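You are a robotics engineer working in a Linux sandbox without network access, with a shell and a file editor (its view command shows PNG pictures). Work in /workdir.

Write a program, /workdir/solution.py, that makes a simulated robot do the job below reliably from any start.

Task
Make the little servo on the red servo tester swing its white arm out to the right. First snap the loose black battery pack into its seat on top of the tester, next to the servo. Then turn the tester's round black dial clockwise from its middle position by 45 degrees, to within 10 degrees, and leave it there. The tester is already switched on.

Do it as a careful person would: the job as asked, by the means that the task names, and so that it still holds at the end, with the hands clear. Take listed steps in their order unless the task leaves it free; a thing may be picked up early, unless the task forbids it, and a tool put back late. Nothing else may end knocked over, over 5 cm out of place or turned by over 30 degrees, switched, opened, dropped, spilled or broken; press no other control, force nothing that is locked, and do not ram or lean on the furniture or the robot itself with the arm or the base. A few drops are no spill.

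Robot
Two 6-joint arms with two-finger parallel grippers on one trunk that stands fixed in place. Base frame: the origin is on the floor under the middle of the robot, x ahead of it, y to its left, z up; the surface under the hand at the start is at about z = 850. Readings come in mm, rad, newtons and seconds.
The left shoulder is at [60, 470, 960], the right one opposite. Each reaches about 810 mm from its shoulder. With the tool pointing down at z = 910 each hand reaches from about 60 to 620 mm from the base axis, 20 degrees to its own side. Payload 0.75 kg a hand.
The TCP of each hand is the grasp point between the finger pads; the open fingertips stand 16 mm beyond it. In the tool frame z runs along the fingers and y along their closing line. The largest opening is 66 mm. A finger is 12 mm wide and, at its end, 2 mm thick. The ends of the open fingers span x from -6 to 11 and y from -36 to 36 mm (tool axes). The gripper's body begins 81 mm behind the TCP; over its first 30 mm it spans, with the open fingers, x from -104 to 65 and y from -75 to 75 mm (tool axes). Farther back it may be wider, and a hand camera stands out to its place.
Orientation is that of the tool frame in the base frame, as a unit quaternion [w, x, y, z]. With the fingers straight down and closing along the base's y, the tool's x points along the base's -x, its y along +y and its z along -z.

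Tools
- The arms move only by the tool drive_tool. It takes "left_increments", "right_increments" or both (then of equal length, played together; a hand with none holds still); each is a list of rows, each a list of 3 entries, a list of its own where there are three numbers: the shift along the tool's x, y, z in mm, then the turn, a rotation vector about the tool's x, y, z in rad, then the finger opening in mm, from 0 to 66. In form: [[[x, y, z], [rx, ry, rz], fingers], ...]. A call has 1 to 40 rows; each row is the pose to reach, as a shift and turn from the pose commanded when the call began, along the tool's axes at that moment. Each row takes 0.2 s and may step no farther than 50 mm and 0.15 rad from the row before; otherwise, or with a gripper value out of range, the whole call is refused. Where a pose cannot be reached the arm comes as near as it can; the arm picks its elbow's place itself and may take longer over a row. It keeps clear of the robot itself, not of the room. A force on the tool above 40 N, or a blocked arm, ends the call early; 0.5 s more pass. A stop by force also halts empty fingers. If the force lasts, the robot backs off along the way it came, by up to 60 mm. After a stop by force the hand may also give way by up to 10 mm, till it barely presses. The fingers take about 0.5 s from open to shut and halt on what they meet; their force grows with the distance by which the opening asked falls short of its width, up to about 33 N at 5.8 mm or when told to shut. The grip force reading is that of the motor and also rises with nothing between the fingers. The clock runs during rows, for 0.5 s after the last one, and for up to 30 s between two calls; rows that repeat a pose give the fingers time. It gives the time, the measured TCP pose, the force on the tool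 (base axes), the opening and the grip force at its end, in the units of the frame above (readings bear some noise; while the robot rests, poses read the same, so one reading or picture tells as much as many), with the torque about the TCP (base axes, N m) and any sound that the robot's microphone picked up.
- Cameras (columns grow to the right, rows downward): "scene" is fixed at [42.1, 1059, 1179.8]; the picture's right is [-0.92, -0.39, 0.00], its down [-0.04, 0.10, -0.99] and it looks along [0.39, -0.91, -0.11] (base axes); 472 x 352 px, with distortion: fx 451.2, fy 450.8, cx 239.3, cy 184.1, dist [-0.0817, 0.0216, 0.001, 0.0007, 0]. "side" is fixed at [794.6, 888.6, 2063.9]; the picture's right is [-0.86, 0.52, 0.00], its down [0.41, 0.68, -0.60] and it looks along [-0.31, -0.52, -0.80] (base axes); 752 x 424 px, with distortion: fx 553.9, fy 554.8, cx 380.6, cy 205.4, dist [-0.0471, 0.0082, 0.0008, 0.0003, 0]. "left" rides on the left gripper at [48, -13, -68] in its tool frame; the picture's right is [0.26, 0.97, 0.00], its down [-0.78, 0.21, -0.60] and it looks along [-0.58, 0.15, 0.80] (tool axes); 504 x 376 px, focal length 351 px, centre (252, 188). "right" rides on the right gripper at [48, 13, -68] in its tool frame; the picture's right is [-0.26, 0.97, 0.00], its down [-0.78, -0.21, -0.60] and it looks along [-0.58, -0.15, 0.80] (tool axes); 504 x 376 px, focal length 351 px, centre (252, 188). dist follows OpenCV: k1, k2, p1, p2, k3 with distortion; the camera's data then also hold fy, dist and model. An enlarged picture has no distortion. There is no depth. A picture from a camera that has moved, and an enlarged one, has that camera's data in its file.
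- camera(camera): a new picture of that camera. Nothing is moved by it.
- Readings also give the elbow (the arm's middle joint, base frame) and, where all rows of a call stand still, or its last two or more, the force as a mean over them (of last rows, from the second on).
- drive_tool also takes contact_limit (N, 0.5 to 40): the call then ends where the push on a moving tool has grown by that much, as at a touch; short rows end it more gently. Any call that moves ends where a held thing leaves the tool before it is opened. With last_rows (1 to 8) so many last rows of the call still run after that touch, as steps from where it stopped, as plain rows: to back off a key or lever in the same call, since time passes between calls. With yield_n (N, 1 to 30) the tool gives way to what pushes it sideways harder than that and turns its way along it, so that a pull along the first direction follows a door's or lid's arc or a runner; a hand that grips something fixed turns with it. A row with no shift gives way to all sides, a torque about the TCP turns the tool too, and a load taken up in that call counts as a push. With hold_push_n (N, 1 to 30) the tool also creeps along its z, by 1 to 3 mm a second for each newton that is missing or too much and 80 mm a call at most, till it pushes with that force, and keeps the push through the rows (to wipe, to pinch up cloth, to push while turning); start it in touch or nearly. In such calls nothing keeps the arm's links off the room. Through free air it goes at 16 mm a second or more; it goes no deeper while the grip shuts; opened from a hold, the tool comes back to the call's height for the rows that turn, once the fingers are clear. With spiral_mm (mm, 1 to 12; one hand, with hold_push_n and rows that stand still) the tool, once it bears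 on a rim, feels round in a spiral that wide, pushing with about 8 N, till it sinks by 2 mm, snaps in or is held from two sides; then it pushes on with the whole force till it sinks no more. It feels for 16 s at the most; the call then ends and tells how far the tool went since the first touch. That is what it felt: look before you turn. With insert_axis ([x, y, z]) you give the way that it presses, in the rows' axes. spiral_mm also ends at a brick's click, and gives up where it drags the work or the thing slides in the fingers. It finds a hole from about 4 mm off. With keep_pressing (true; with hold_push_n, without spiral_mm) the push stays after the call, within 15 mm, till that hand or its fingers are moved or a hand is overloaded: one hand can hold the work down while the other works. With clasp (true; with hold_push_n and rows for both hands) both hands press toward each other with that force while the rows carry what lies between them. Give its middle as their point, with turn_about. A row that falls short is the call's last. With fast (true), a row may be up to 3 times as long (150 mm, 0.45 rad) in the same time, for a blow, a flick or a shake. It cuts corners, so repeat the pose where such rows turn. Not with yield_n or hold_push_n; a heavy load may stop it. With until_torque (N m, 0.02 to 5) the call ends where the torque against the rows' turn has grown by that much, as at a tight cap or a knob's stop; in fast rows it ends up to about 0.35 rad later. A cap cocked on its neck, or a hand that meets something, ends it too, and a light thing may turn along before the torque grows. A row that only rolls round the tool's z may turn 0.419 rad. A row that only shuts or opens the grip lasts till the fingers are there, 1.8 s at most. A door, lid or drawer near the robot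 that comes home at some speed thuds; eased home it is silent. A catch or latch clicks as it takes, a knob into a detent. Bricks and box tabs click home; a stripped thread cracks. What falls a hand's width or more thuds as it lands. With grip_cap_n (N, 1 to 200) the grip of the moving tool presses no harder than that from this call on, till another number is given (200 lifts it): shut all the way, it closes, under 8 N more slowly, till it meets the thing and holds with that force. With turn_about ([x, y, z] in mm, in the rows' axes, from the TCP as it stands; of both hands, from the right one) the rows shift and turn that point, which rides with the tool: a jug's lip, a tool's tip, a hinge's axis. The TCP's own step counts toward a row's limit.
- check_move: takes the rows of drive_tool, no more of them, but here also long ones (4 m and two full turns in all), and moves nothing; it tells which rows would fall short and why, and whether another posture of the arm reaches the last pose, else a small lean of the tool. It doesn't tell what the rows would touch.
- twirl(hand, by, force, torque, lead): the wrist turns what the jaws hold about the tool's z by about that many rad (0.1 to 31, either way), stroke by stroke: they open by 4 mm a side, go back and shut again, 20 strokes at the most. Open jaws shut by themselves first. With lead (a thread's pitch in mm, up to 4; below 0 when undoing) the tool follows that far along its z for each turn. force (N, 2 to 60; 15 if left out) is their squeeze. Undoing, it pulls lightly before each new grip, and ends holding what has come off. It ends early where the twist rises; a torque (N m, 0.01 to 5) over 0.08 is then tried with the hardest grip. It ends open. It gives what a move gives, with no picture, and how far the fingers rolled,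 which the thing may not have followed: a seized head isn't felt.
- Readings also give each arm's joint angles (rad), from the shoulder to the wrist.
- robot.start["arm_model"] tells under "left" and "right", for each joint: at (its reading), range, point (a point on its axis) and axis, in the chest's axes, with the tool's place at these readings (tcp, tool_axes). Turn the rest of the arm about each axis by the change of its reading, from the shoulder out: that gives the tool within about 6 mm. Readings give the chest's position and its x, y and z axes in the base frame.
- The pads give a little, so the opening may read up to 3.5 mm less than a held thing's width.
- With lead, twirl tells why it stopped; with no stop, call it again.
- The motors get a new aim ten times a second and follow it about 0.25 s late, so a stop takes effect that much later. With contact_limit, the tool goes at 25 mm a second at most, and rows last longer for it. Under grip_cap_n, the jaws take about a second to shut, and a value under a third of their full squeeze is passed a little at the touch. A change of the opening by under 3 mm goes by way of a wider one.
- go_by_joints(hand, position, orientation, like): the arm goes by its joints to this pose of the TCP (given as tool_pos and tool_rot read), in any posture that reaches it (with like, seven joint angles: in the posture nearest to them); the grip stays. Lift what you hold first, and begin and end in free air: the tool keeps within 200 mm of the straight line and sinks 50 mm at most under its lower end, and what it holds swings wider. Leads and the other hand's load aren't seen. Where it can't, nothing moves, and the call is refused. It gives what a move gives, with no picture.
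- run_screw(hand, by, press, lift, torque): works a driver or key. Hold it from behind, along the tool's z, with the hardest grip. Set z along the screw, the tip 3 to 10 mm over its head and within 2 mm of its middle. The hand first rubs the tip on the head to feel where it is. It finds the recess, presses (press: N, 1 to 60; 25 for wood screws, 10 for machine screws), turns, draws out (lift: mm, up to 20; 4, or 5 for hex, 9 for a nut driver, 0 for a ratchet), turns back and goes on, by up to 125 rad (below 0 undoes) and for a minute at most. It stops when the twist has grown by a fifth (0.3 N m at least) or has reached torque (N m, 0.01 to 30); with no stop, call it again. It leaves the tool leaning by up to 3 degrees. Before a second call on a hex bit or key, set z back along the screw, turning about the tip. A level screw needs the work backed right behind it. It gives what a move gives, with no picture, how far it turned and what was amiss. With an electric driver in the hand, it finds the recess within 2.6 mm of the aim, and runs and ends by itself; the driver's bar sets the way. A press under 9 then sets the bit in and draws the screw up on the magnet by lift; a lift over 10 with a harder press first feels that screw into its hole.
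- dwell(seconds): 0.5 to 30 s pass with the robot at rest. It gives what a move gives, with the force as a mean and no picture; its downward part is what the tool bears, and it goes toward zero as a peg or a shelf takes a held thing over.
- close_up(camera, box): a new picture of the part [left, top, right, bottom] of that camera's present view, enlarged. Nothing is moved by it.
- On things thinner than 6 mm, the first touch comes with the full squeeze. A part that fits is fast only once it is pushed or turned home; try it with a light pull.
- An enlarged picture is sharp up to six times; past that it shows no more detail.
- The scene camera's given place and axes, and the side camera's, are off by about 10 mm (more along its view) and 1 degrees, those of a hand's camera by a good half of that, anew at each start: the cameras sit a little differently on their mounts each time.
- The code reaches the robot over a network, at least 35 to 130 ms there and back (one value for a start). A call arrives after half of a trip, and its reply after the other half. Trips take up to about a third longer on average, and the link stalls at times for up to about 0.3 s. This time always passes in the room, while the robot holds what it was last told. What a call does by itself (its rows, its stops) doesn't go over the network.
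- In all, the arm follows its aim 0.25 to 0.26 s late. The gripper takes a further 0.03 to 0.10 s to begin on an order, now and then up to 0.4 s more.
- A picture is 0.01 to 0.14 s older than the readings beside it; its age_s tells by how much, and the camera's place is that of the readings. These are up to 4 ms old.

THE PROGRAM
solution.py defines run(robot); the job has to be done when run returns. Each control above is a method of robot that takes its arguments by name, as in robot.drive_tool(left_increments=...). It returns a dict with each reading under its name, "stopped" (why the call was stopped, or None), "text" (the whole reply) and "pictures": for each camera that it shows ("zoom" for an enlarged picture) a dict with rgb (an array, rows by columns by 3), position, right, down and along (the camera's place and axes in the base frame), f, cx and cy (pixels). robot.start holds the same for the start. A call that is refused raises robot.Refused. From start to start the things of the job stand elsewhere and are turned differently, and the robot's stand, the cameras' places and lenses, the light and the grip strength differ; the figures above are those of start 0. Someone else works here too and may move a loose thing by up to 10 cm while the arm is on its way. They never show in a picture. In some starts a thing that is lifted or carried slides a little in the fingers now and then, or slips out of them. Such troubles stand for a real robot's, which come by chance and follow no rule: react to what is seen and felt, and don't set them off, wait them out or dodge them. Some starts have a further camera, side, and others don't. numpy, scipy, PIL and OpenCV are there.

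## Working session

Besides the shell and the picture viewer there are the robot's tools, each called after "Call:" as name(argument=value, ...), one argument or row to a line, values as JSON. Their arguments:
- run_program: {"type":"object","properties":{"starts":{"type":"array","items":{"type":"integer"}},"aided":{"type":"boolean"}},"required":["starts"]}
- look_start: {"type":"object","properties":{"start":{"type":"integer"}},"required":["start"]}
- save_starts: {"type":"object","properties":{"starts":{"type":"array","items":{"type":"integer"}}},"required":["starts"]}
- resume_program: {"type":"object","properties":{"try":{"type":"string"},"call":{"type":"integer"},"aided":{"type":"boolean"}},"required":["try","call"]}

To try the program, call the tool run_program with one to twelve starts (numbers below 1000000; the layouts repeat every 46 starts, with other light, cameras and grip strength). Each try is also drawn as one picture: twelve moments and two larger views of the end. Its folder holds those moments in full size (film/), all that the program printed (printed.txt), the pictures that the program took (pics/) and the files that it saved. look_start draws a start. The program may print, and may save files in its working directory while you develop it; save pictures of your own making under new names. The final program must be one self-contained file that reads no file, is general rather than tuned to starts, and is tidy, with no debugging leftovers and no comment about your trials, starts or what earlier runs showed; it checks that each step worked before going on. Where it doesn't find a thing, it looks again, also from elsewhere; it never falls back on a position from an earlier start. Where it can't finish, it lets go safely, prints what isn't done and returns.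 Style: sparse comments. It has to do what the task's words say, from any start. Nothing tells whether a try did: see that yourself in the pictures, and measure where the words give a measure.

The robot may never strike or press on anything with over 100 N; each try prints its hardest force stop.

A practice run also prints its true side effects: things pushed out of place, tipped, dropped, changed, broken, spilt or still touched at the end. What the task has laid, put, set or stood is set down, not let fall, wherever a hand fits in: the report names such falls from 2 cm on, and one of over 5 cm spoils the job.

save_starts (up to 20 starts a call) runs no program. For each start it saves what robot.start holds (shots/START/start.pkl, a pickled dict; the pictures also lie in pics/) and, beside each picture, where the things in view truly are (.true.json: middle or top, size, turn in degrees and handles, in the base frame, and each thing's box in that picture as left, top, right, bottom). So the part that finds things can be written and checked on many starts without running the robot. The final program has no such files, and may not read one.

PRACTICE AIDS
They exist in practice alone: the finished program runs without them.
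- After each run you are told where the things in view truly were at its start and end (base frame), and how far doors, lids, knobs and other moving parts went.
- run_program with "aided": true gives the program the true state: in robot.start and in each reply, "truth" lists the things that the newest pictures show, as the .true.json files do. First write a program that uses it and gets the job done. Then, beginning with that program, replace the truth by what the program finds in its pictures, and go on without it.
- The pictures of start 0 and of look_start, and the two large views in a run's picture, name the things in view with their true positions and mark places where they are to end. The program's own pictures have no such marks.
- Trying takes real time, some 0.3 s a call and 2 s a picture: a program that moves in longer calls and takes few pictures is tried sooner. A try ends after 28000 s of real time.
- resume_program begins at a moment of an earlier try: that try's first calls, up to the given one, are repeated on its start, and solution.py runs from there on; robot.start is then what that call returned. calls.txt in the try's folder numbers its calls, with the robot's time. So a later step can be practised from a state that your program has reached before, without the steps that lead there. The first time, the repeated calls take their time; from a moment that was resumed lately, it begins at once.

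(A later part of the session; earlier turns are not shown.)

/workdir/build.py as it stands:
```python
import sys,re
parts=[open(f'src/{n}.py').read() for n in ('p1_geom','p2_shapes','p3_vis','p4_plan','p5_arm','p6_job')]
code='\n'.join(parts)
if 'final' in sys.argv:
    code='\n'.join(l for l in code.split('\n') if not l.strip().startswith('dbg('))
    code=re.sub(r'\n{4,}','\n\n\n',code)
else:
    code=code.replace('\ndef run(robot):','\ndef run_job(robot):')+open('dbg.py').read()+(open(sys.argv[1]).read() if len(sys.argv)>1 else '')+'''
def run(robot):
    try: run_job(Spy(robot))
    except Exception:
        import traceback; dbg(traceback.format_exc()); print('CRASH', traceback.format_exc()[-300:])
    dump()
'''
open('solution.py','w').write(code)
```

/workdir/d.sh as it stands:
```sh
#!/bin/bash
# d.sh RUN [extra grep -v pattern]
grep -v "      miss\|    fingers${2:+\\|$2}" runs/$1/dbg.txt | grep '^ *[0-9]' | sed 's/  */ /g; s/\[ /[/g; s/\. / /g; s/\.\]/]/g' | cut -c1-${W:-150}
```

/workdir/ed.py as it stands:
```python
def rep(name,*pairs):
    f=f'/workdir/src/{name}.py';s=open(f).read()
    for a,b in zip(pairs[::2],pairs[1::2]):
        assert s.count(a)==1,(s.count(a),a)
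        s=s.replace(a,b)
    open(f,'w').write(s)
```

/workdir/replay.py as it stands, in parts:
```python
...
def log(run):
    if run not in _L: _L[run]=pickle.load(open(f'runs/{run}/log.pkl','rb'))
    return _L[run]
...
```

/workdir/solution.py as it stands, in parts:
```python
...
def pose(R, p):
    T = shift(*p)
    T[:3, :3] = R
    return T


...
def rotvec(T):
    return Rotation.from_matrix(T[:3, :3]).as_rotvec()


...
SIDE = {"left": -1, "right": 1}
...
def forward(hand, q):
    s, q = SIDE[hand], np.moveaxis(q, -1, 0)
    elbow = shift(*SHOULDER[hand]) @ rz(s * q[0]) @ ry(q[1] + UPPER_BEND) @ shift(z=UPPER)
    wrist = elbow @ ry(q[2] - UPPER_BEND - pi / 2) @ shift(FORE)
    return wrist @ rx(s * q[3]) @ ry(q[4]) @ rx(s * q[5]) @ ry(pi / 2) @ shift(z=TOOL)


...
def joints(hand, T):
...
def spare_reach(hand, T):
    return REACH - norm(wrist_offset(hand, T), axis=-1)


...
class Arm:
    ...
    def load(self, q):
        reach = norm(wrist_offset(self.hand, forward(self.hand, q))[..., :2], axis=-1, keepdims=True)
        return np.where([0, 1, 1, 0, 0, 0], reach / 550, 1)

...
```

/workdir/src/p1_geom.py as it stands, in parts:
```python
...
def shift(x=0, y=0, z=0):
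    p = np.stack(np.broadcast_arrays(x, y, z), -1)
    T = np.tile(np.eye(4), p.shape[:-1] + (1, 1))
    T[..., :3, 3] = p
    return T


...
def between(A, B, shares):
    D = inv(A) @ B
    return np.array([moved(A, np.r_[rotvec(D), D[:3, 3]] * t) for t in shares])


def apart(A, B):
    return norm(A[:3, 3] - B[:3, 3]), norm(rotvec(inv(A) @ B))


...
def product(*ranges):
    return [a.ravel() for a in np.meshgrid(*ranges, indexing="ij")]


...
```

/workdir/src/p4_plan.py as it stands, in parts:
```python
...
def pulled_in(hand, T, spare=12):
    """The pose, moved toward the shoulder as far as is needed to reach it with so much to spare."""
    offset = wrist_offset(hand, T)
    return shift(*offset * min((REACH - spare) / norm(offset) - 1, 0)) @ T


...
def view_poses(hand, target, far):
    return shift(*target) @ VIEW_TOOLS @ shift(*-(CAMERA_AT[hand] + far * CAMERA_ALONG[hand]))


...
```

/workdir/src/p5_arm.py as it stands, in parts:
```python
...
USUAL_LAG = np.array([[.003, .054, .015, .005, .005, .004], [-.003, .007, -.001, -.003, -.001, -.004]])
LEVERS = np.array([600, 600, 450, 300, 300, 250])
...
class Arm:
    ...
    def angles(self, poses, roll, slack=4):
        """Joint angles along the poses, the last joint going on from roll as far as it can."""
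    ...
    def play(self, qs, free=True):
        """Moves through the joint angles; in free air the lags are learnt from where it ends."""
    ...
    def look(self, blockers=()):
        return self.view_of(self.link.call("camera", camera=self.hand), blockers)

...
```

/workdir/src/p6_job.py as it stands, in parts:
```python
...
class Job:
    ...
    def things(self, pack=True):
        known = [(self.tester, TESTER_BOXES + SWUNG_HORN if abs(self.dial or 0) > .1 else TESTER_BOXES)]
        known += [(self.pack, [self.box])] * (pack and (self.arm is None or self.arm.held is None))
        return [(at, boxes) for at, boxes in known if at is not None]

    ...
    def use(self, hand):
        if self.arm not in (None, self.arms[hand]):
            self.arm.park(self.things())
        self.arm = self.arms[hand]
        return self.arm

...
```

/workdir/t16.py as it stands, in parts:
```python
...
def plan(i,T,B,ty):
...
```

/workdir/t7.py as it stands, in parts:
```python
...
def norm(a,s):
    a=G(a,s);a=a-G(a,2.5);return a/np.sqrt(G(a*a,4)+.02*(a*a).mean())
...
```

```bash
cd /workdir; W=150 ./d.sh 039_start426 "xxxx" | cut -c1-150 | awk '{print}' | head -150
```

```text
 8 23.9 tester [637 -84.3 881.7] r[-1.5 -0.6 41.4] 0.75 283
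 8 23.9 tester at [632.3 -78.9 880 ] r[-0 -0 41.4]
 8 23.9 dragged [-0 -0 0] r[-0 0 -0]
 8 23.9 boxes -0.00 [687 -61] 23; -0.00 [687 -61] 15; -0.07 [674 191] 15;
 8 23.9 boxes -0.00 [619 -121] 23; -0.00 [619 -121] 15; -0.00 [591 -117] 23;
 8 23.9 boxes 0.37 [504 156] 15; 0.18 [583 263] 15; 0.12 [527 196] 23;
 8 23.9 boxes 0.78 [449 -237] 15; 0.77 [458 -239] 23; -0.00 [762 -119] 23;
 10 33.0 tester [541.9 -130.4 901.5] r[1.4 7.6 130.4] 0.33 23
 10 33.0 no tester False
 10 33.0 boxes 0.87 [446 -242] 23; 0.67 [446 -249] 15;
 11 33.0 label [445.4 -243.3 863.9] r[-2 7.7 -87.3] 0.91
 11 33.0 pack at [445.4 -243.3 865 ] r[0 0 -87.5] up
 11 33.0 SLIDE ('right', 35) [-3.5 56.5 0 ] r[-0 -0 14]
 14 46.2 tester [635.3 -82.6 881.7] r[-1.2 -1.6 41.4] 0.64 87
 14 46.2 close right 80 34 1.3 jump [-0.9 -2.1 0.9] r[-0.1 -1.1 -0 ] q [0.63 0.73 0.72 0.01 1.26 3.04]
 16 49.3 tester [633.3 -82.3 881.4] r[-1.8 -0.6 41.6] 0.65 73
 16 49.3 close right 30 34 1.2 jump [-0.6 0.1 -0 ] r[-0.2 1.1 0.3] q [0.62 0.7 0.96 0.02 1.04 3.03]
 19 55.6 gripped servo 19.9 18.7
 20 58.2 slid [-1.7 5.5 0.1] r[-0.3 0.2 0.7]
 26 66.5 tester [602.6 -52 880.1] r[-2.3 -0.6 54.3] 0.8 307
 26 66.5 tester at [595.8 -44.5 880 ] r[0 0 54.3]
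 26 66.5 dragged [-4.6 50 0 ] r[0 0 12.9]
 26 66.5 boxes -0.00 [579 35] 23; -0.00 [579 35] 15; -0.00 [571 27] 23;
 26 66.5 boxes -0.00 [551 -97] 23; -0.00 [551 -97] 15; -0.00 [599 -93] 23;
 28 73.9 no tester False
 28 73.9 boxes 0.79 [451 -246] 23; 0.67 [457 -253] 15;
 29 73.9 label [451.5 -249 864.3] r[4.4 -1.5 -89.1] 0.92
 29 73.9 pack at [451.5 -249 865 ] r[0 0 -89.2] up
 29 73.9 MOVE PACK right 7 [340 -160 865] r[0 0 0] False
 31 84.1 label [447.8 -245.4 863.1] r[-3.2 6.3 -87.7] 0.94
 31 84.1 close right 80 7 0.1 jump [-3.8 -3.7 -1.7] r[-6.1 2.1 1.3] q [0.7 0.55 1.2 -0.36 1.66 -0.87]
 33 86.3 label [450.4 -247 863 ] r[1.7 2.1 -88 ] 0.98
 33 86.3 close right 30 7 0.0 jump [1.7 2.5 0.1] r[5.9 0.3 -0.1] q [0.67 0.64 1.22 -0.27 1.59 -0.92]
 36 91.5 gripped 47.0 32.5 off [-0.7 -0 0.8] r[0.1 0.1 0.1]
 38 93.3 label [450.1 -246.7 884 ] r[0.3 2.5 -87.4] 0.98
 38 93.3 held moved [0.2 0.4 1.2] r[-2.3 0.6 0.7]
 40 98.8 label [341.4 -160.6 888.1] r[-2.5 1.3 0.5] 0.96
 40 98.8 held moved [0.4 -0.1 -4.6] r[0.3 0.4 0 ]
 42 104.2 set down [-1.5 1.8 1 ] r[-1.2 -0.6 -0.6]
 48 115.1 tester [598.7 -50.3 880.4] r[-1.8 0.1 55 ] 0.76 291
 48 115.1 tester at [595.6 -43.3 880 ] r[-0 0 55]
 48 115.1 dragged [-4 51 0] r[-0 0 13.5]
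 48 115.1 boxes -0.00 [822 283] 23; -0.00 [824 283] 15; -0.00 [765 -126] 23;
 48 115.1 boxes -0.00 [555 -93] 23; -0.00 [555 -93] 15; -0.00 [595 -85] 23;
 50 122.9 no tester False
 50 122.9 boxes 0.78 [337 -159] 23; 0.52 [332 -162] 15;
 51 122.9 label [337.2 -160.5 864.7] r[-4.8 0.7 0.4] 0.92
 51 122.9 pack at [337.2 -160.5 865 ] r[0 0 0.4] up
 51 122.9 SEAT ('left', 43) 2.5
 55 140.1 tester [597.4 -46.6 877.3] r[-0.1 3.7 56.2] 0.83 274
 55 140.1 close left 80 43 2.5 jump [2.7 -5.5 -2 ] r[1.6 3.1 1.2] q [0.75 0.73 0.92 -0.14 0.77 -2.94]
 57 143.2 tester [599.1 -46.7 877.8] r[0.4 3.7 56 ] 0.8 220
 57 143.2 close left 40 43 3.1 jump [-1.5 -0.4 -0.2] r[0.4 -0.1 -0.1] q [0.73 0.86 0.8 -0.07 0.78 -2.96]
 59 146.2 tester [599.7 -46.3 878 ] r[0.2 3.6 56.1] 0.9 201
 59 146.2 close left 15 43 3.3 jump [-0.5 0.3 0.1] r[-0.2 -0 0 ] q [0.73 0.93 0.74 -0.07 0.77 -2.95]
 60 148.2 # drive_tool ['stopped in row 3 (left hand): the force on the tool passed its limit at 40 N (the readings are from after the stop); the comm
 65 162.8 label [343.8 -160 862.6] r[3.7 1.2 0.2] 0.97
 65 162.8 close left 80 43 0.6 jump [7 0.6 -2.1] r[3.7 1.2 -0.3] q [1.01 0.74 1.01 0.57 0.82 2.33]
 67 165.2 label [343.5 -161.8 863.2] r[3.5 1.7 0.2] 0.98
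 67 165.2 close left 30 43 1.2 jump [-0.3 -1.7 0.8] r[-0.2 0.5 0 ] q [1.02 0.91 0.83 0.52 0.88 2.39]
 70 170.5 gripped 43.3 33.3 off [0.3 -2.8 2.1] r[-0.5 -0.1 0.2]
 72 172.3 label [343.8 -163.5 883.2] r[1.7 4.5 -0 ] 0.96
 72 172.3 held moved [-0.5 -1.4 0.9] r[-0.4 -0 -0.1]
 73 174.9 # drive_tool ['stopped in row 6 (left hand): the force on the tool passed its limit at 40 N (the readings are from after the stop); the comm
 75 176.9 # drive_tool ['stopped in row 3 (left hand): the force on the tool passed its limit at 40 N (the readings are from after the stop); the comm
 77 178.9 # drive_tool ['stopped in row 3 (left hand): the force on the tool passed its limit at 40 N (the readings are from after the stop); the comm
 78 179.7 TROUBLE OutOfReach('stopped in row 3 (left hand): the force on the tool passed its limit at 40 N (the readings are from after the stop); the
 78 179.7 None
 80 181.7 label [343.4 -164.4 891.5] r[1.7 4.6 -0.1] 0.96
 80 181.7 held moved [0 -0.2 0 ] r[-0.1 0.1 0.1]
 82 187.3 set down [0.3 -0.1 -1.2] r[-0.1 -0.6 0.1]
 93 215.6 tester [597.5 -49.6 880.1] r[-1.9 0.2 55 ] 0.79 303
 93 215.6 tester at [594.5 -42 880 ] r[0 -0 55]
 93 215.6 dragged [-4 52.6 0 ] r[0 -0 13.6]
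 93 215.6 boxes -0.00 [760 -116] 23; -0.00 [762 -118] 15; -0.00 [735 -70] 23;
 93 215.6 boxes -0.00 [555 -89] 23; -0.00 [555 -89] 15; -0.00 [591 -85] 23;
 95 223.6 no tester False
 95 223.6 boxes 0.75 [337 -158] 23; 0.46 [332 -161] 15;
 96 223.6 label [337.7 -159.2 864.3] r[-3.8 0 0.1] 0.91
 96 223.6 pack at [337.7 -159.2 865 ] r[0 0 0.1] up
 96 223.6 SEAT ('left', 43) 2.3
100 240.8 tester [597 -47.4 877.3] r[0.1 3.8 56 ] 0.83 272
100 240.8 close left 80 43 2.7 jump [3.1 -8.5 -3.1] r[-0 0.3 1 ] q [0.73 0.74 0.88 -0.05 0.82 -2.99]
102 243.6 tester [598.6 -47.3 877.7] r[-0.5 3.3 56.1] 0.77 235
102 243.6 close left 40 43 3.2 jump [-1.2 0 -0.3] r[-0.8 -0.2 0 ] q [0.72 0.86 0.78 -0.06 0.78 -2.96]
104 246.3 tester [600.1 -46.4 877.8] r[0.2 3.7 56.1] 0.91 203
104 246.3 close left 15 43 3.0 jump [-0 0.1 0.3] r[0.8 0.1 0 ] q [0.73 0.92 0.76 -0.07 0.75 -2.95]
108 261.1 label [343.8 -160.2 862.7] r[3.7 1.1 -0.1] 0.97
108 261.1 close left 80 43 0.6 jump [6.5 -0.8 -2.1] r[3.7 1.1 -0.1] q [1.01 0.74 1.01 0.58 0.82 2.32]
110 263.7 label [343.5 -161.8 863.2] r[3.5 1.5 0 ] 0.97
110 263.7 close left 30 43 1.2 jump [-0.3 -1.6 0.8] r[-0.2 0.3 0.1] q [1.02 0.91 0.83 0.52 0.88 2.39]
113 268.9 gripped 43.4 32.6 off [-0.8 -1.7 -0.2] r[-0.2 0.4 0.4]
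115 270.7 label [342.5 -163.9 883.2] r[1.7 5.1 0.7] 0.96
115 270.7 held moved [-1.6 -2.5 1.2] r[-0.6 0.2 0.3]
116 273.2 # drive_tool ['stopped in row 6 (left hand): the force on the tool passed its limit at 40 N (the readings are from after the stop); the comm
118 275.7 # drive_tool ['stopped in row 6 (left hand): the force on the tool passed its limit at 40 N (the readings are from after the stop); the comm
122 291.8 label [603.5 1.9 915.4] r[2.8 6.7 56.2] 0.98
122 291.8 held moved [0.1 -2.3 -6 ] r[3.8 1.4 0 ]
122 291.8 past the pack [-0.4 -0.2 0 ] r[-0 0 -0.1] 0.73 52
123 293.6 # drive_tool ['stopped in row 3 (left hand): the force on the tool passed its limit at 40 N (the readings are from after the stop); the comm
125 295.5 # drive_tool ['stopped in row 3 (left hand): the force on the tool passed its limit at 40 N (the readings are from after the stop); the comm
127 297.7 # drive_tool ['stopped in row 4 (left hand): the force on the tool passed its limit at 40 N (the readings are from after the stop); the comm
128 298.5 TROUBLE OutOfReach('stopped in row 4 (left hand): the force on the tool passed its limit at 40 N (the readings are from after the stop); the
128 298.5 None
131 314.6 label [339.8 -167.3 891 ] r[5.5 6.3 -0.2] 0.96
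131 314.6 held moved [0.2 -1.5 -2.3] r[0.2 -0.1 0.1]
133 319.9 set down [-0.9 -0.2 0.4] r[-0.1 -0.3 -0.1]
144 348.1 tester [597.8 -49.7 879.8] r[-1.9 0.3 55 ] 0.78 299
144 348.1 tester at [595.4 -42 880 ] r[-0 0 55]
144 348.1 dragged [-3.2 52.1 0 ] r[-0 0 13.6]
144 348.1 boxes -0.00 [763 -122] 23; -0.00 [765 -123] 15; -0.00 [733 -67] 23;
144 348.1 boxes -0.00 [555 -89] 23; -0.00 [555 -89] 15; -0.00 [595 -85] 23;
146 355.8 no tester False
146 355.8 boxes 0.93 [337 -162] 23; 0.45 [342 -167] 15;
147 355.8 label [337.5 -164.3 864.6] r[-3.7 -0.6 0.6] 0.91
147 355.8 pack at [337.5 -164.3 865 ] r[0 0 0.6] up
147 355.8 SLIDE ('right', 34) [-5 12.5 0 ] r[0 -0 7.4]
150 367.6 tester [599 -47.1 881.2] r[-1.3 -1.2 54.6] 0.65 84
150 367.6 close right 80 34 0.3 jump [-0.6 -3.4 0.5] r[-0.1 -1.5 -0.4] q [0.66 0.71 0.76 0.1 1.28 2.83]
152 370.5 tester [596.7 -47 881.2] r[-2 -0.7 54.8] 0.61 66
152 370.5 close right 30 34 0.4 jump [-2.2 0.4 0.3] r[-0.4 0.8 0.1] q [0.65 0.67 1.01 0.12 1.05 2.79]
155 376.7 gripped servo 19.8 20.0
156 378.5 slid [-0.5 2.6 -0 ] r[-0.4 0.1 0.5]
162 387.0 tester [590.7 -51.3 880.3] r[-2.1 -0.1 61.2] 0.8 304
162 387.0 tester at [585.6 -43.8 880 ] r[-0 -0 61.2]
162 387.0 dragged [-11.8 57.2 0 ] r[-0 0 19.8]
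162 387.0 boxes -0.00 [579 31] 23; -0.00 [579 31] 15; -0.00 [762 -120] 23;
162 387.0 boxes -0.00 [595 -89] 23; -0.00 [595 -89] 15; -0.00 [547 -97] 23;
164 394.5 no tester False
164 394.5 boxes 0.89 [346 -166] 23; 0.52 [347 -163] 15;
165 394.5 label [340.7 -167.1 860.9] r[3 4 -0.7] 0.94
165 394.5 pack at [340.7 -167.1 865 ] r[0 0 -0.7] up
165 394.5 SEAT ('left', 43) 1.4
169 410.4 tester [586 -46 877.2] r[0.1 3.6 63.1] 0.84 277
169 410.4 close left 80 43 1.8 jump [4 -5.2 -2.9] r[-0.3 0.1 1.8] q [0.78 0.7 0.95 -0.2 0.81 -2.76]
171 413.2 tester [587.9 -45.6 877.5] r[-0.3 3.9 63 ] 0.78 235
171 413.2 close left 40 43 1.9 jump [-0.9 0.1 -0.1] r[-0.2 0.4 -0 ] q [0.78 0.81 0.89 -0.23 0.76 -2.7 ]
173 415.8 tester [588.9 -45 877.7] r[0.1 3.6 63.1] 0.9 207
173 415.8 close left 15 43 1.8 jump [-0.3 0.2 0 ] r[0.2 -0.4 0.1] q [0.78 0.88 0.84 -0.23 0.74 -2.7 ]
177 430.3 label [341.9 -164.8 862.4] r[4 1.6 0.4] 0.96
177 430.3 close left 80 43 0.8 jump [1.6 2.5 -2.5] r[4 1.6 1.1] q [1.01 0.78 0.94 0.58 0.85 2.32]
179 432.6 label [341.7 -166.4 862.9] r[3.8 1.7 0.6] 0.98
179 432.6 close left 30 43 1.5 jump [-0.2 -1.6 0.8] r[-0.2 0.1 0.2] q [1.03 0.92 0.8 0.51 0.89 2.41]
182 437.7 gripped 43.0 32.9 off [1.1 -1.7 2.5] r[-0.5 -0.1 0.3]
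184 439.5 label [342 -168.5 880.5] r[2.1 4.5 0.8] 0.96
184 439.5 held moved [0.4 -2.3 1.2] r[-0.4 -0.2 0.4]
185 441.9 # drive_tool ['stopped in row 6 (left hand): the force on the tool passed its limit at 40 N (the readings are from after the stop); the comm
186 442.7 TROUBLE Trouble('the pack slipped out of the fingers')
186 442.7 None
194 466.8 tester [586.3 -49.5 879.8] r[-1.8 0.4 61.8] 0.78 300
```

```bash
cd /workdir; W=130 ./d.sh 039_start426 "boxes\| label \|no tester\| tester \[" | sed -n '/^194 /,$p' | head -90; python3 - <<'E'
import pickle,numpy as np
np.set_printoptions(suppress=True,precision=2,linewidth=170)
import solution as S
L=pickle.load(open('runs/039_start426/log.pkl','rb'))
for i,(n,k,r) in enumerate(L):
    if r.get('stopped') and 'force' in r['stopped']:
        p=L[i-1][2]
        T=S.pose(S.Rotation.from_quat(np.roll(r['left_tool_rot'],-1)).as_matrix(), r['left_tool_pos'])
        print(i, 'spare',S.spare_reach('left',T).round(0),'pos',np.array(r['left_tool_pos']),'from',np.array(p['left_tool_pos']),'F',np.array(r['left_contact_force']),'q',S.joints('left',T))
print(L[73][2]['text'][:600])
E
```

```text
194 466.8 tester at [583.8 -41.9 880 ] r[0 -0 61.8]
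194 466.8 dragged [-11.8 59.8 0 ] r[0 -0 20.4]
197 474.2 pack at [339.6 -164.3 865 ] r[0 0 -6.3] up
197 474.2 MOVE PACK right 7 [340 -40 865] r[0 0 -15] False
199 479.7 close right 80 7 0.1 jump [2.4 1.2 -1.8] r[-0.6 1.1 -0 ] q [1.07 0.12 1.87 -0.48 1.05 -1.74]
201 481.8 close right 30 7 0.1 jump [0.6 -0.1 0 ] r[3.6 1.1 -0 ] q [1.05 0.21 1.93 -0.52 0.92 -1.68]
204 487.1 gripped 47.4 32.5 off [1.8 -0.2 -0.4] r[-0 -0.1 0.1]
206 489.0 held moved [0.5 0.4 0.9] r[-4 0.5 0.6]
208 493.1 held moved [-0.1 -0 -2.9] r[1.8 -1.1 0.1]
210 498.8 set down [-0.1 1.7 1.6] r[-1 -0.6 -0.1]
216 508.7 tester at [583.6 -41.4 880 ] r[-0 0 61.7]
216 508.7 dragged [-11.7 60.4 0 ] r[-0 0 20.3]
219 515.2 pack at [335.1 -37.1 865 ] r[0 0 -15.2] up
219 515.2 SEAT ('left', 43) 1.1
223 532.6 close left 80 43 1.2 jump [3 -8.2 -3.3] r[0.1 -0.1 1.4] q [0.78 0.69 0.97 -0.2 0.81 -2.74]
225 535.3 close left 40 43 1.7 jump [-1 0.1 0.1] r[-0 -0.2 0 ] q [0.78 0.81 0.89 -0.23 0.77 -2.7 ]
227 537.8 close left 15 43 1.7 jump [-0.5 0.3 -0 ] r[-0.1 -0.1 0 ] q [0.78 0.88 0.84 -0.24 0.75 -2.69]
231 551.5 close left 80 43 0.6 jump [7 0.2 0.1] r[3.7 1.9 -0.6] q [0.8 0.49 1.44 0.85 0.97 1.7 ]
233 553.6 close left 30 43 0.5 jump [0.4 -2.2 0.3] r[-0.4 0.3 0.1] q [0.83 0.63 1.36 0.79 0.95 1.75]
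236 559.0 gripped 43.4 33.2 off [2.6 -1.9 0.9] r[-0.2 -0.5 0.1]
238 560.8 held moved [2 -2.6 -16.3] r[-0.4 0.3 0.1]
241 576.2 held moved [-0.3 -2.3 -1.8] r[-6.9 1.3 0.2]
241 576.2 past the pack [-1.6 0.4 0.1] r[-0 0 -0] 0.59 83
241 576.2 TROUBLE OutOfReach("a pose is out of the left arm's reach")
241 576.2 None
244 590.6 held moved [0.1 -2 -1.3] r[-6.7 0.5 -0.4]
246 596.2 set down [0.9 0.2 0.9] r[-0.2 -0.2 -0.3]
254 617.7 tester at [583.5 -41.5 880 ] r[0 0 61.8]
254 617.7 dragged [-11.8 60.4 0 ] r[0 0 20.3]
257 624.1 pack at [337.5 -40.9 865 ] r[0 0 -14] up
257 624.1 SEAT ('left', 43) 1.1
261 641.6 close left 80 43 1.2 jump [3.1 -8 -3.1] r[-0.1 -0 1.4] q [0.79 0.69 0.97 -0.21 0.81 -2.74]
263 644.3 close left 40 43 1.6 jump [-1.2 -0 0.4] r[-0.2 0.4 -0 ] q [0.78 0.81 0.89 -0.24 0.76 -2.7 ]
265 646.9 close left 15 43 1.6 jump [-0.4 -0.1 -0.3] r[0.3 -0.4 0.1] q [0.78 0.87 0.84 -0.23 0.75 -2.69]
269 660.4 close left 80 43 0.6 jump [5.2 -0.8 -0.4] r[3.5 1.9 -0.5] q [0.81 0.5 1.43 0.83 0.95 1.73]
271 662.5 close left 30 43 0.5 jump [0.2 -1.4 0.8] r[-0.2 0.4 0.1] q [0.84 0.62 1.36 0.79 0.93 1.77]
274 667.1 gripped 43.1 32.6 off [2.2 -1 2.4] r[-0.4 -0.6 -0.1]
276 668.9 held moved [1.4 -1.9 1.3] r[-0.7 -0.1 0.3]
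279 682.7 held moved [0.1 -2.6 -3.6] r[2.4 0.6 -0.4]
279 682.7 past the pack [-0.6 0.1 0 ] r[-0 0 -0.1] 0.74 50
280 684.6 # drive_tool ['stopped in row 3 (left hand): the force on the tool passed its limit at 40 N (the readings are from after
284 691.6 # drive_tool ['heard: snap']
284 691.6 peck [0 0] [-0.7 0 5 ] r[0.4 0.2 0.1] -> [-0.8 0.2 3.6] r[0.4 0.6 0.2] True
292 714.7 tester at [583.4 -41.5 880 ] r[0 -0 61.7]
292 714.7 dragged [-11.9 60.4 0 ] r[0 -0 20.3]
293 714.7 in seat [3 0.1 -4.1] r[0.1 -2.8 0.2]
294 714.7 mark 1.0 2.2
294 714.7 dial 0.4
294 714.7 DIAL ('right', 5, 70) -45
297 727.1 close right 80 70 3.4 jump [-2.5 -5.1 1.3] r[-0.9 -1.5 -1 ] q [0.4 0.82 0.73 0.64 1.29 1.94]
299 729.9 close right 32 70 3.3 jump [-1.5 0.2 1 ] r[0.3 0.1 -0 ] q [0.42 0.83 0.85 0.68 1.14 1.86]
300 729.9 mark 4.0 1.65
300 729.9 dial 0.2
303 736.2 gripped dial 23.4 10.5 off [1.2 0.8 0.2] r[-0.2 -0.1 -0 ]
304 739.4 turned -34 -> 34.2
310 748.1 tester at [584 -42.2 880 ] r[0 -0 61.9]
310 748.1 dragged [-11.9 59.4 0 ] r[0 -0 20.5]
311 748.1 in seat [2.5 1.1 -4.1] r[-0.3 -2.6 -0.3]
312 748.1 mark 37.0 1.85
312 748.1 dial 37.2
312 748.1 DIAL ('right', 1, 33) -8
314 752.6 close right 80 33 0.3 jump [-3.5 -3 1 ] r[0.2 -0.8 -0.2] q [0.48 0.67 0.95 0.44 1.08 2.23]
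316 755.0 close right 32 33 0.4 jump [-0.5 -0.8 0.5] r[0.4 -0.2 -0.2] q [0.48 0.73 1 0.48 0.98 2.18]
317 755.0 mark 34.0 1.68
317 755.0 dial 36.3
320 761.5 gripped dial 23.4 10.3 off [1.5 0.8 0.9] r[-0.2 0.1 0 ]
321 763.0 turned -10 -> 46.3
327 771.6 tester at [583.7 -42.1 880 ] r[0 -0 62.6]
327 771.6 dragged [-12.2 59.8 0 ] r[0 -0 21.2]
328 771.6 in seat [2.4 0.9 -4.3] r[0 -2.5 -0.3]
329 771.6 mark 45.0 1.86
329 771.6 dial 47.7
329 771.6 SLIDE ('right', 34) [-10.2 -60.1 0 ] r[-0 -0 -21.2]
331 776.6 close right 80 34 0.6 jump [-1.9 -4.2 -0.3] r[0.3 0.1 0.4] q [0.63 0.65 0.87 0.16 1.23 2.65]
333 779.2 close right 30 34 0.6 jump [-0.6 -0 0.3] r[-0.3 0.3 0.1] q [0.62 0.65 1.04 0.19 1.06 2.6 ]
336 785.4 gripped servo 19.5 19.1
337 788.2 slid [2.1 -7.3 -0.3] r[0.7 0.2 -0.9]
343 796.9 tester at [635.9 -77.5 880 ] r[-0 0 42.4]
343 796.9 dragged [3.7 -1.3 0 ] r[-0 0 0.9]
344 796.9 in seat [2.1 1.3 -5.8] r[-2.5 -2.7 -0.3]
345 796.9 mark 46.0 1.96
345 796.9 dial 47.4Traceback (most recent call last):
  File "<stdin>", line 9, in <module>
KeyError: 'left_tool_pos'
```

```bash
cd /workdir; cat > t60.py <<'E'
import pickle,sys,numpy as np
np.set_printoptions(suppress=True,precision=2,linewidth=170)
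import solution as S
for run in sys.argv[1:]:
  L=pickle.load(open(f'runs/{run}/log.pkl','rb'))
  for i,(n,k,r) in enumerate(L):
    if r.get('stopped') and 'force' in r['stopped']:
        h='left' if 'left hand' in r['stopped'] else 'right'
        p=next(L[j][2] for j in range(i-1,-1,-1) if h+'_tool_pos' in L[j][2])
        T=S.pose(S.Rotation.from_quat(np.roll(r[h+'_tool_rot'],-1)).as_matrix(), r[h+'_tool_pos'])
        print(run[4:],i,h[0],r['stopped'][11:17],'/',len(k[h+'_increments']), 'spare',S.spare_reach(h,T).round(0),np.array(r[h+'_tool_pos']).round(),'from',np.array(p[h+'_tool_pos']).round(),'F',np.array(r[h+'_contact_force']).round(),'q',S.joints(h,T))
E
python3 t60.py 039_start426 039_start431; python3 - <<'E'
import pickle
L=pickle.load(open('/workdir/runs/039_start426/log.pkl','rb'))
print(L[73][2]['stopped']); print(L[185][2]['text'][:900])
E
cat forces.py | head -40
```

```text
start426 60 l row 3  / 10 spare 20.0 [589.  11. 916.] from [592.  10. 910.] F [-26.  23.  -4.] q [ 0.73  0.91  0.75 -0.07  0.78 -2.96]
start426 73 l row 6  / 40 spare 14.0 [ 359. -145.  933.] from [ 345. -158.  888.] F [-18.  28.  -6.] q [1.02 0.91 0.68 0.43 0.98 2.24]
start426 75 l row 3  / 40 spare 16.0 [ 358. -143.  930.] from [ 358. -145.  934.] F [-16.  26.  -5.] q [1.02 0.9  0.72 0.43 0.97 2.2 ]
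start426 77 l row 3  / 40 spare 18.0 [ 365. -138.  933.] from [ 358. -143.  931.] F [-18.  28.  -5.] q [1.01 0.89 0.73 0.42 0.96 2.1 ]
start426 116 l row 6  / 40 spare 14.0 [ 355. -144.  935.] from [ 344. -156.  886.] F [-18.  29.  -4.] q [1.02 0.91 0.69 0.45 1.   2.31]
start426 118 l row 6  / 40 spare 19.0 [ 364. -137.  930.] from [ 354. -145.  935.] F [-16.  26.  -5.] q [1.01 0.89 0.74 0.42 0.96 2.08]
start426 123 l row 3  / 5 spare 15.0 [593.  10. 920.] from [596.   9. 924.] F [-26.  22.  -5.] q [ 0.73  0.93  0.69 -0.07  0.82 -2.95]
start426 125 l row 3  / 4 spare 18.0 [592.  10. 918.] from [592.  10. 920.] F [-24.  21.  -4.] q [ 0.73  0.92  0.73 -0.08  0.79 -2.94]
start426 127 l row 4  / 4 spare 22.0 [592.   8. 918.] from [591.  10. 918.] F [-25.  23.  -4.] q [ 0.73  0.9   0.78 -0.1   0.73 -2.93]
start426 185 l row 6  / 40 spare 16.0 [ 353. -147.  929.] from [ 343. -160.  886.] F [-8. 12. -3.] q [1.03 0.91 0.7  0.42 0.97 2.3 ]
start426 280 l row 3  / 5 spare 23.0 [574.   8. 922.] from [579.   7. 924.] F [-22.  22.  -5.] q [ 0.78  0.88  0.8  -0.23  0.8  -2.71]
start431 56 l row 3  / 5 spare 16.0 [665. 199. 927.] from [667. 197. 926.] F [-32.  17.  -5.] q [ 0.48  0.88  0.7  -0.21  1.08 -2.75]
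stopped in row 6 (left hand): the force on the tool passed its limit at 40 N (the readings are from after the stop); the commanded pose is now the measured one
time_s: 441.9
left_tool_pos: [353.0, -147.1, 929.0]
left_tool_rot: [-0.222, -0.611, 0.717, -0.25]
left_contact_force: [-7.8, 12.4, -3.3]
left_wrist_torque: [-0.19, -0.13, 0.05]
left_width: 33.5
left_grasp_force: 0.0
left_joint angles: [1.03, 0.911, 0.0, 0.702, 0.421, 0.97, 2.299]
left_elbow: [202.4, 236.7, 1096.7]
right_tool_pos: [297.8, -451.1, 1150.0]
right_tool_rot: [0.001, 0.001, 1.0, -0.001]
right_contact_force: [2.9, -0.5, 5.1]
right_wrist_torque: [-0.08, 0.29, 0.0]
right_width: 66.0
right_grasp_force: 0.1
right_joint angles: [0.08, -0.356, 0.0, 1.63, -0.002, 1.866, 0.08]
right_elbow: [10.6, -470.4, 1262.8]
left joints allow a turn about the tool's z of: [5.236, -0.698]
chest position: [0.1, 0.0, 960.0]
chest axes: [[1.0, 0.0, 0.0], [0.0, 1.0, 0.0], [0.0, 0.0, 1.0]]
stops so far: 10, the hardest at 40 N
stopped in row 6 (left hand): the force on the tool passed its limit at 40 N (t
exec(open('/workdir/replay.py').read())
for run in sys.argv[1:]:
    out=[]
    for k,(c,a,r) in enumerate(log(run)):
        if c=='drive_tool':
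            h=[x for x in a if x.endswith('increments')][0].split('_')[0]
            f=norm(r[h+'_contact_force']);s=spare_reach(h,tool_of(r,h))
            if f>24 or s<12: out.append(f'{k}{h[0]}:{f:.0f}N/{s:.0f}'+('!' if r.get('stopped') else ''))
    print(run,' '.join(out))
```

```bash
cd /workdir; cat > t61.py <<'E'
import pickle,sys,numpy as np
np.set_printoptions(suppress=True,precision=2,linewidth=170)
import solution as S
from solution import *
def tool(r,h): return pose(Rotation.from_quat(np.roll(r[h+'_tool_rot'],-1)).as_matrix(), r[h+'_tool_pos'])
def jac(h,q):
    T=forward(h,q); J=[]
    for j in range(6):
        U=forward(h,q+1e-5*np.eye(6)[j])
        J.append(np.r_[(U-T)[:3,3]/1e3, T[:3,:3]@rotvec(inv(T)@U)]/1e-5)
    return np.array(J)
if __name__=='__main__':
  for run in sys.argv[1:]:
    L=pickle.load(open(f'runs/{run}/log.pkl','rb'))
    for h in SIDE:
        rows=[]
        for i,(n,k,r) in enumerate(L):
            if n=='drive_tool' and h+'_increments' in k and not r.get('stopped') and 'grip_cap_n' not in k:
                R=k[h+'_increments']
                if len(R)<4 or len(R)==13: continue
                T=tool(r,h); q=joints(h,T)
                D=[pose(Rotation.from_rotvec(x[1]).as_matrix(),x[0]) for x in R[-4:]]
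                qq=joints(h,np.array([T@inv(D[-1])@d for d in D]))
                way=qq[-1]-qq[0]
                tau=jac(h,q)@np.r_[r[h+'_contact_force'],r[h+'_wrist_torque']]
                rows.append(np.r_[way,tau,spare_reach(h,T)])
        if not rows: continue
        A=np.array(rows); A=A[A[:,12]<70]
        out=''
        for j in (0,1,2,4):
            p,m=A[A[:,j]>.01,6+j],A[A[:,j]<-.01,6+j]
            out+=f' j{j}: +{np.median(p) if len(p) else np.nan:.2f}({len(p)}) -{np.median(m) if len(m) else np.nan: .2f}({len(m)})'
        print(run,h,out)
E
python3 t61.py 039_start426 039_start431 035_start44 035_start35 035_start37 035_start41 033_start45 2>&1 | grep -v Warn
```

```text
039_start426 left  j0: +-2.03(5) - nan(0) j1: +2.01(22) - 0.12(10) j2: +-3.49(10) - 5.98(17) j4: +-0.32(9) --0.05(15)
039_start426 right  j0: +-2.44(7) - 0.12(6) j1: +1.47(17) - 3.48(9) j2: +-5.36(7) - 4.84(19) j4: +-0.04(6) --0.72(10)
039_start431 left  j0: +-2.84(2) - nan(0) j1: +2.47(10) - 2.07(6) j2: +-3.68(7) - 5.70(6) j4: +0.69(5) --0.42(12)
039_start431 right  j0: +-3.21(5) - nan(0) j1: +0.71(4) --0.81(1) j2: +-4.85(2) - 4.71(4) j4: +-5.20(1) - 4.54(4)
035_start44 left  j0: +-1.49(3) - 1.81(4) j1: +0.53(21) - 2.25(8) j2: +-3.60(3) - 4.21(18) j4: +-0.22(10) - 2.51(10)
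035_start44 right  j0: +-1.42(2) - nan(0) j1: +-1.20(8) - 5.60(1) j2: +-3.18(3) - 2.62(9) j4: +-3.22(4) - 2.71(9)
035_start35 left  j0: +0.01(7) - 1.54(3) j1: +0.23(16) - 2.96(7) j2: +-2.30(12) - 2.62(15) j4: +-0.24(21) --0.55(24)
035_start35 right  j0: +-1.36(2) - nan(0) j1: +1.20(4) - 4.63(1) j2: +-2.31(4) - 4.40(4) j4: +-0.19(3) --0.52(4)
035_start37 left  j0: +0.96(5) - 1.98(7) j1: +1.95(19) - 3.67(10) j2: +-3.04(14) - 4.03(15) j4: +0.46(16) --0.88(14)
035_start37 right  j0: +-0.53(2) - nan(0) j1: +1.20(1) - nan(0) j2: +-4.51(1) - 3.48(1) j4: +nan(0) --2.05(1)
035_start41 left  j0: +nan(0) - nan(0) j1: +nan(0) - nan(0) j2: +nan(0) - nan(0) j4: +nan(0) - nan(0)
035_start41 right  j0: +-1.65(3) - 0.49(2) j1: +0.36(9) - 3.29(5) j2: +-2.87(11) - 3.26(7) j4: +0.36(8) --0.77(15)
033_start45 left  j0: +nan(0) - nan(0) j1: +nan(0) - nan(0) j2: +nan(0) - nan(0) j4: +nan(0) - nan(0)
033_start45 right  j0: +-3.46(2) - nan(0) j1: +0.60(5) - 1.51(3) j2: +-4.45(2) - 5.25(4) j4: +2.15(4) --0.56(2)
```

```bash
cd /workdir; cat > t62.py <<'E'
import sys,glob,json,numpy as np
run=sys.argv[1]
fs=[f for f in sorted(glob.glob(f'runs/{run}/pics/*.json')) if not f.split('/')[-1].startswith('000')]
k=0;out=''
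for l in open(f'runs/{run}/calls.txt'):
    n,t,_,c=l.split()[:4]
    if c=='camera':
        j=json.load(open(fs[k])); p=j.get('position')
        out+=f" {fs[k].split('_')[-1][0].upper()}{p[0]:.0f},{p[1]:.0f},{p[2]:.0f}" if p else ' ?'
        out+=' '; k+=1
    elif c=='close_up': out+=f'z\n{float(t):.0f}s '; k+=1
    else: out+=c[0]
print(out)
E
python3 t62.py 038_start426
```

```text
ggdgdgd R514,-98,1226 d R428,-270,1111 z
34s dd R580,-100,1077 d R582,-104,1025 ddddddddd R579,-144,1216 d R475,-264,1103 z
73s d R435,-246,1033 d R443,-247,980 dddd R435,-261,972 d R349,-174,982 ddddddd R530,-120,1219 d R330,-195,1103 z
121s dgd L560,42,1056 d L584,37,1014 d L590,30,992 ddd L358,-110,1025 d L366,-133,976 dddd L362,-146,965 dgdgdgd L363,-146,976 ddddddddddgd R517,-104,1219 d R324,-195,1101 z
220s dgd L567,48,1056 d L583,35,1014 d L590,31,991 ddd L357,-110,1027 d L363,-133,972 dddd L362,-146,969 dgdgdgd L362,-147,975 ddddddddddgd R518,-102,1217 d R322,-196,1100 z
317s dgd L567,48,1056 d L583,37,1015 d L590,31,991 ddd L359,-110,1027 d L364,-134,975 dddd L362,-147,966 dgdddddgd R518,-104,1218 d R334,-178,1103 z
399s dgd L568,47,1055 d L584,36,1013 d L590,29,990 ddd L357,-119,1026 d L359,-141,977 dddddgdddgdddgd R518,-106,1216 d R317,-187,1103 z
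479s dgd L567,48,1053 d L583,37,1012 d L589,29,989 ddd L357,-114,1024 d L358,-137,975 dddd L354,-150,972 dgdgdgd L354,-149,976 ddddddddddgd R517,-101,1218 d R313,-197,1101 z
577s dgd L567,49,1055 d L584,37,1014 d L589,29,992 ddd L358,-114,1026 d L359,-137,976 dddd L353,-148,970 dgdgdgd L353,-148,979 dddddddgdddgd R517,-103,1219 d R313,-195,1103 z
676s dgd L568,46,1058 d L582,37,1014 d L591,30,991 ddd L356,-115,1021 d L358,-141,978 ddddgd L352,-149,964 dgdgdd L595,28,999 dddgdgdgdgdgdgdgdgdd L352,-148,981 dddddddgddgd R517,-103,1215 d R311,-201,1103 z
821s dgd L568,47,1060 d L585,36,1017 d L589,29,991 ddd L352,-118,1025 d L354,-141,975 dddd L348,-151,967 dgdddddgd R517,-102,1218 d R329,-168,1105 z
902s dgd L567,48,1055 d L583,36,1014 d L589,29,992 ddd L345,-119,1024 d L346,-143,977 dddd L342,-154,966 dgdgdgd L340,-153,977 ddddddgddddddgd R516,-104,1218 d R301,-202,1101 z
1002s dgd L566,48,1055 d L582,36,1013 d L590,29,992 ddd L342,-121,1021 d L345,-144,979 dddd L339,-153,965 dgdgdd L594,27,1002 ddddddddgd R516,-102,1219 z
1100s z
1101s dd R590,-131,1057 d R598,-116,1018 z
1114s ddddddddd R575,-143,1215 z
1133s z
1134s d R576,-118,1065 d R584,-112,1024 z
1140s ddddddddd R573,-142,1219 z
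1156s z
1157s d R543,-69,1082 d R546,-75,1023 ddddddddd R608,-169,1222 z
1181s z
1181s dg
```

```bash
cd /workdir; grep -n "def play" -A72 src/p5_arm.py | grep -n "dbg" ; grep -n "\.follow(\|\.play(" src/*.py; cat > /tmp/e1.py <<'E'
import sys; sys.path.insert(0,'/workdir')
from ed import rep
rep('p5_arm',
'''        self.lag = USUAL_LAG.copy()
''','''        self.lag, self.spare = USUAL_LAG.copy(), SPARE
''',
'''    def play(self, qs, free=True):
        """Moves through the joint angles; in free air the lags are learnt from where it ends."""
''','''    def play(self, plan, free=True):
        """Moves through the joint angles that plan gives; in free air the lags are learnt from where it ends."""
''',
'''            qs = np.vstack([self.q, qs])
''','''            qs = np.vstack([self.q, plan()])
''',
'''                stretched = "force" in stopped and spare_reach(self.hand, self.tool) < 60
                if not (stretched and free and again):
                    raise (OutOfReach if stretched else Trouble)(stopped)
                qs = qs[1 + norm((qs[1:] - self.q) * LEVERS, axis=1).argmin():]
''','''                spare = spare_reach(self.hand, self.tool)
                if stretched := "force" in stopped and spare < 60:
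                    self.spare = np.clip(spare + 10, self.spare, 36)
                if not (stretched and free and again):
                    raise (OutOfReach if stretched else Trouble)(stopped)
''',
'''                qs = np.linspace(self.q, qs[-1], 7)[1:]
''','',
'''        far, turn = apart(self.tool, goal)
        n = int(max(far, 150 * turn) / 7) + 3
        shares = np.r_[.04, 1 - (1 - np.arange(1, n + 1) / n) ** 1.6]
        self.follow(between(self.tool, goal, shares), free)

    def follow(self, poses, free):
        self.play(self.angles(poses, self.q[5]), free)

    def travel(self, goal, things, room, then=None):
        """Goes by the lowest way that leaves room; the wrist arrives ready to go on to the pose then."""
''','''        far, turn = apart(self.tool, goal)
        n = int(max(far, 150 * turn) / 7) + 3
        shares = np.r_[.04, 1 - (1 - np.arange(1, n + 1) / n) ** 1.6]
        self.play(lambda: self.angles(between(self.tool, goal, shares), self.q[5]), free)

    def follow(self, poses):
        self.play(lambda: self.angles(poses, self.q[5]), free=False)

    def travel(self, goal, things, room, then=None):
        self.play(lambda: self.route(goal, things, room, then))

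    def route(self, goal, things, room, then):
        """The lowest way that leaves room; the wrist arrives ready to go on to the pose then."""
''',
'''        for share, (lift, via) in itertools.product((1, .6), ways):
            tops = [pulled_in(self.hand, shift(z=max(ends[:, 2, 3].min() + lift - T[2, 3], 0)) @ T)
''','''        for spare, share, (lift, via) in itertools.product((self.spare, SPARE), (1, .6), ways):
            tops = [pulled_in(self.hand, shift(z=max(ends[:, 2, 3].min() + lift - T[2, 3], 0)) @ T, spare)
''',
'''                return self.play(qs[1:-1] + [before + (last - before) * share for share in (.5, .8, .95, 1)])
''','''                return qs[1:-1] + [before + (last - before) * share for share in (.5, .8, .95, 1)]
''')
rep('p4_plan','LOOK_FROM = 50.\n','LOOK_FROM, SPARE = 50., 12.\n','def pulled_in(hand, T, spare=12):','def pulled_in(hand, T, spare=SPARE):')
rep('p6_job',
'''        self.use(best[0]).travel(view_poses(best[0], target, far)[best[1]], self.things(), 40)
        return self.arm.look()
''','''        arm = self.use(best[0])
        arm.travel(pulled_in(arm.hand, view_poses(arm.hand, target, far)[best[1]], arm.spare), self.things(), 40)
        return arm.look()
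''',
'@ inv(axis) @ start], free=False)','@ inv(axis) @ start])',
'for _ in range(40):','for _ in range(50):','len(setbacks) > 12','len(setbacks) > 20')
E
python3 /tmp/e1.py; python3 build.py; diff <(cat old/src_036/*) <(cat src/*) | grep -c '^[<>]'; grep -n "def play" -A62 src/p5_arm.py
```

```text
14:114-                dbg("  SHORT", (self.tool - forward(self.hand, qs[-1]))[:3, 3].round(1), (1000 * (self.q - qs[-1])).round())
22:122-            dbg("      miss", (self.tool - forward(self.hand, qs[-1]))[:3, 3].round(1), (1000 * (self.q - qs[-1])).round())
src/p5_arm.py:132:        self.follow(between(self.tool, goal, shares), free)
src/p5_arm.py:135:        self.play(self.angles(poses, self.q[5]), free)
src/p5_arm.py:159:                return self.play(qs[1:-1] + [before + (last - before) * share for share in (.5, .8, .95, 1)])
src/p6_job.py:455:        arm.follow([pulled_in(hand, T, 1) for T in shift(z=-1) @ axis @ rz(turns) @ inv(axis) @ start], free=False)
46
101:    def play(self, plan, free=True):
102-        """Moves through the joint angles that plan gives; in free air the lags are learnt from where it ends."""
103-        for again in (True, True, False):
104-            if self.held is not None and self.link.snapped:
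105-                return
106-            qs = np.vstack([self.q, plan()])
107-            if stopped := self.drive(self.command(qs[1:], np.diff(qs, axis=0))):
108-                # On a stretched arm the joints' friction alone may read as 40 N.
109-                spare = spare_reach(self.hand, self.tool)
110-                if stretched := "force" in stopped and spare < 60:
111-                    self.spare = np.clip(spare + 10, self.spare, 36)
112-                if not (stretched and free and again):
113-                    raise (OutOfReach if stretched else Trouble)(stopped)
114-            elif free and apart(self.tool, forward(self.hand, qs[-1]))[0] > 18:
115-                dbg("  SHORT", (self.tool - forward(self.hand, qs[-1]))[:3, 3].round(1), (1000 * (self.q - qs[-1])).round())
116-                self.aim_anew()
117-                if not again:
118-                    raise Trouble(f"the {self.hand} arm fell short")
119-            else:
120-                break
121-        if free:
122-            dbg("      miss", (self.tool - forward(self.hand, qs[-1]))[:3, 3].round(1), (1000 * (self.q - qs[-1])).round())
123-            late, last = qs[-1] - qs[-5:][0], qs[-1] - qs[-2]
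124-            for j in np.flatnonzero((abs(late) > .006) & (late * last > 0)):
125-                self.lag[int(late[j] > 0), j] += .4 * (self.q[j] - qs[-1, j])
126-            self.lag = np.clip(self.lag, USUAL_LAG - .02, USUAL_LAG + .02)
127-
128-    def line(self, goal, free=True):
129-        far, turn = apart(self.tool, goal)
130-        n = int(max(far, 150 * turn) / 7) + 3
131-        shares = np.r_[.04, 1 - (1 - np.arange(1, n + 1) / n) ** 1.6]
132-        self.play(lambda: self.angles(between(self.tool, goal, shares), self.q[5]), free)
133-
134-    def follow(self, poses):
135-        self.play(lambda: self.angles(poses, self.q[5]), free=False)
136-
137-    def travel(self, goal, things, room, then=None):
138-        self.play(lambda: self.route(goal, things, room, then))
139-
140-    def route(self, goal, things, room, then):
141-        """The lowest way that leaves room; the wrist arrives ready to go on to the pose then."""
142-        points = gripper_points(round(self.width))
143-        if self.held is not None:
144-            points = np.vstack([points, apply(self.held, lattice([(-24, 24, -24, 24, -15, 15)], 12))])
145-        ends = np.array([self.tool, pulled_in(self.hand, goal)])
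146-        last = self.angles(ends[1:], joints(self.hand, goal if then is None else then)[5], 25)[0]
147-        detours = [] if self.held is None else sorted(DETOURS @ ends[1], key=lambda T: apart(T, ends[0])[0])
148-        ways = [(lift, via) for lift in LIFTS for via in [ends[1]] + detours * (lift > 40)]
149-        for spare, share, (lift, via) in itertools.product((self.spare, SPARE), (1, .6), ways):
150-            tops = [pulled_in(self.hand, shift(z=max(ends[:, 2, 3].min() + lift - T[2, 3], 0)) @ T, spare)
151-                    for T in (ends[0], via, ends[1])]
152-            corners = [self.q, *self.angles(tops[:1], self.q[5], inf), *self.angles(tops[1:], last[5], inf), last]
153-            qs = [self.q]
154-            for a, b in zip(corners, corners[1:]):
155-                qs += list(np.linspace(a, b, int(np.ceil(norm((b - a) * LEVERS) / 32 - .01)) + 1)[1:])
156-            path = forward(self.hand, np.array(qs))
157-            gaps = clearance(path, things, points)
158-            gone = np.r_[0, np.cumsum(norm(np.diff(qs, axis=0) * LEVERS, axis=1))]
159-            wanted = np.minimum(gaps[0] + gone / 8, gaps[-1] + (gone[-1] - gone) / 8).clip(max=room)
160-            if (gaps > np.minimum(wanted, share * wanted) - 2).all():
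161-                before = qs[max(len(qs) - 2, 0)]
162-                return qs[1:-1] + [before + (last - before) * share for share in (.5, .8, .95, 1)]
163-        raise Trouble(f"no free way for the {self.hand} arm")
```

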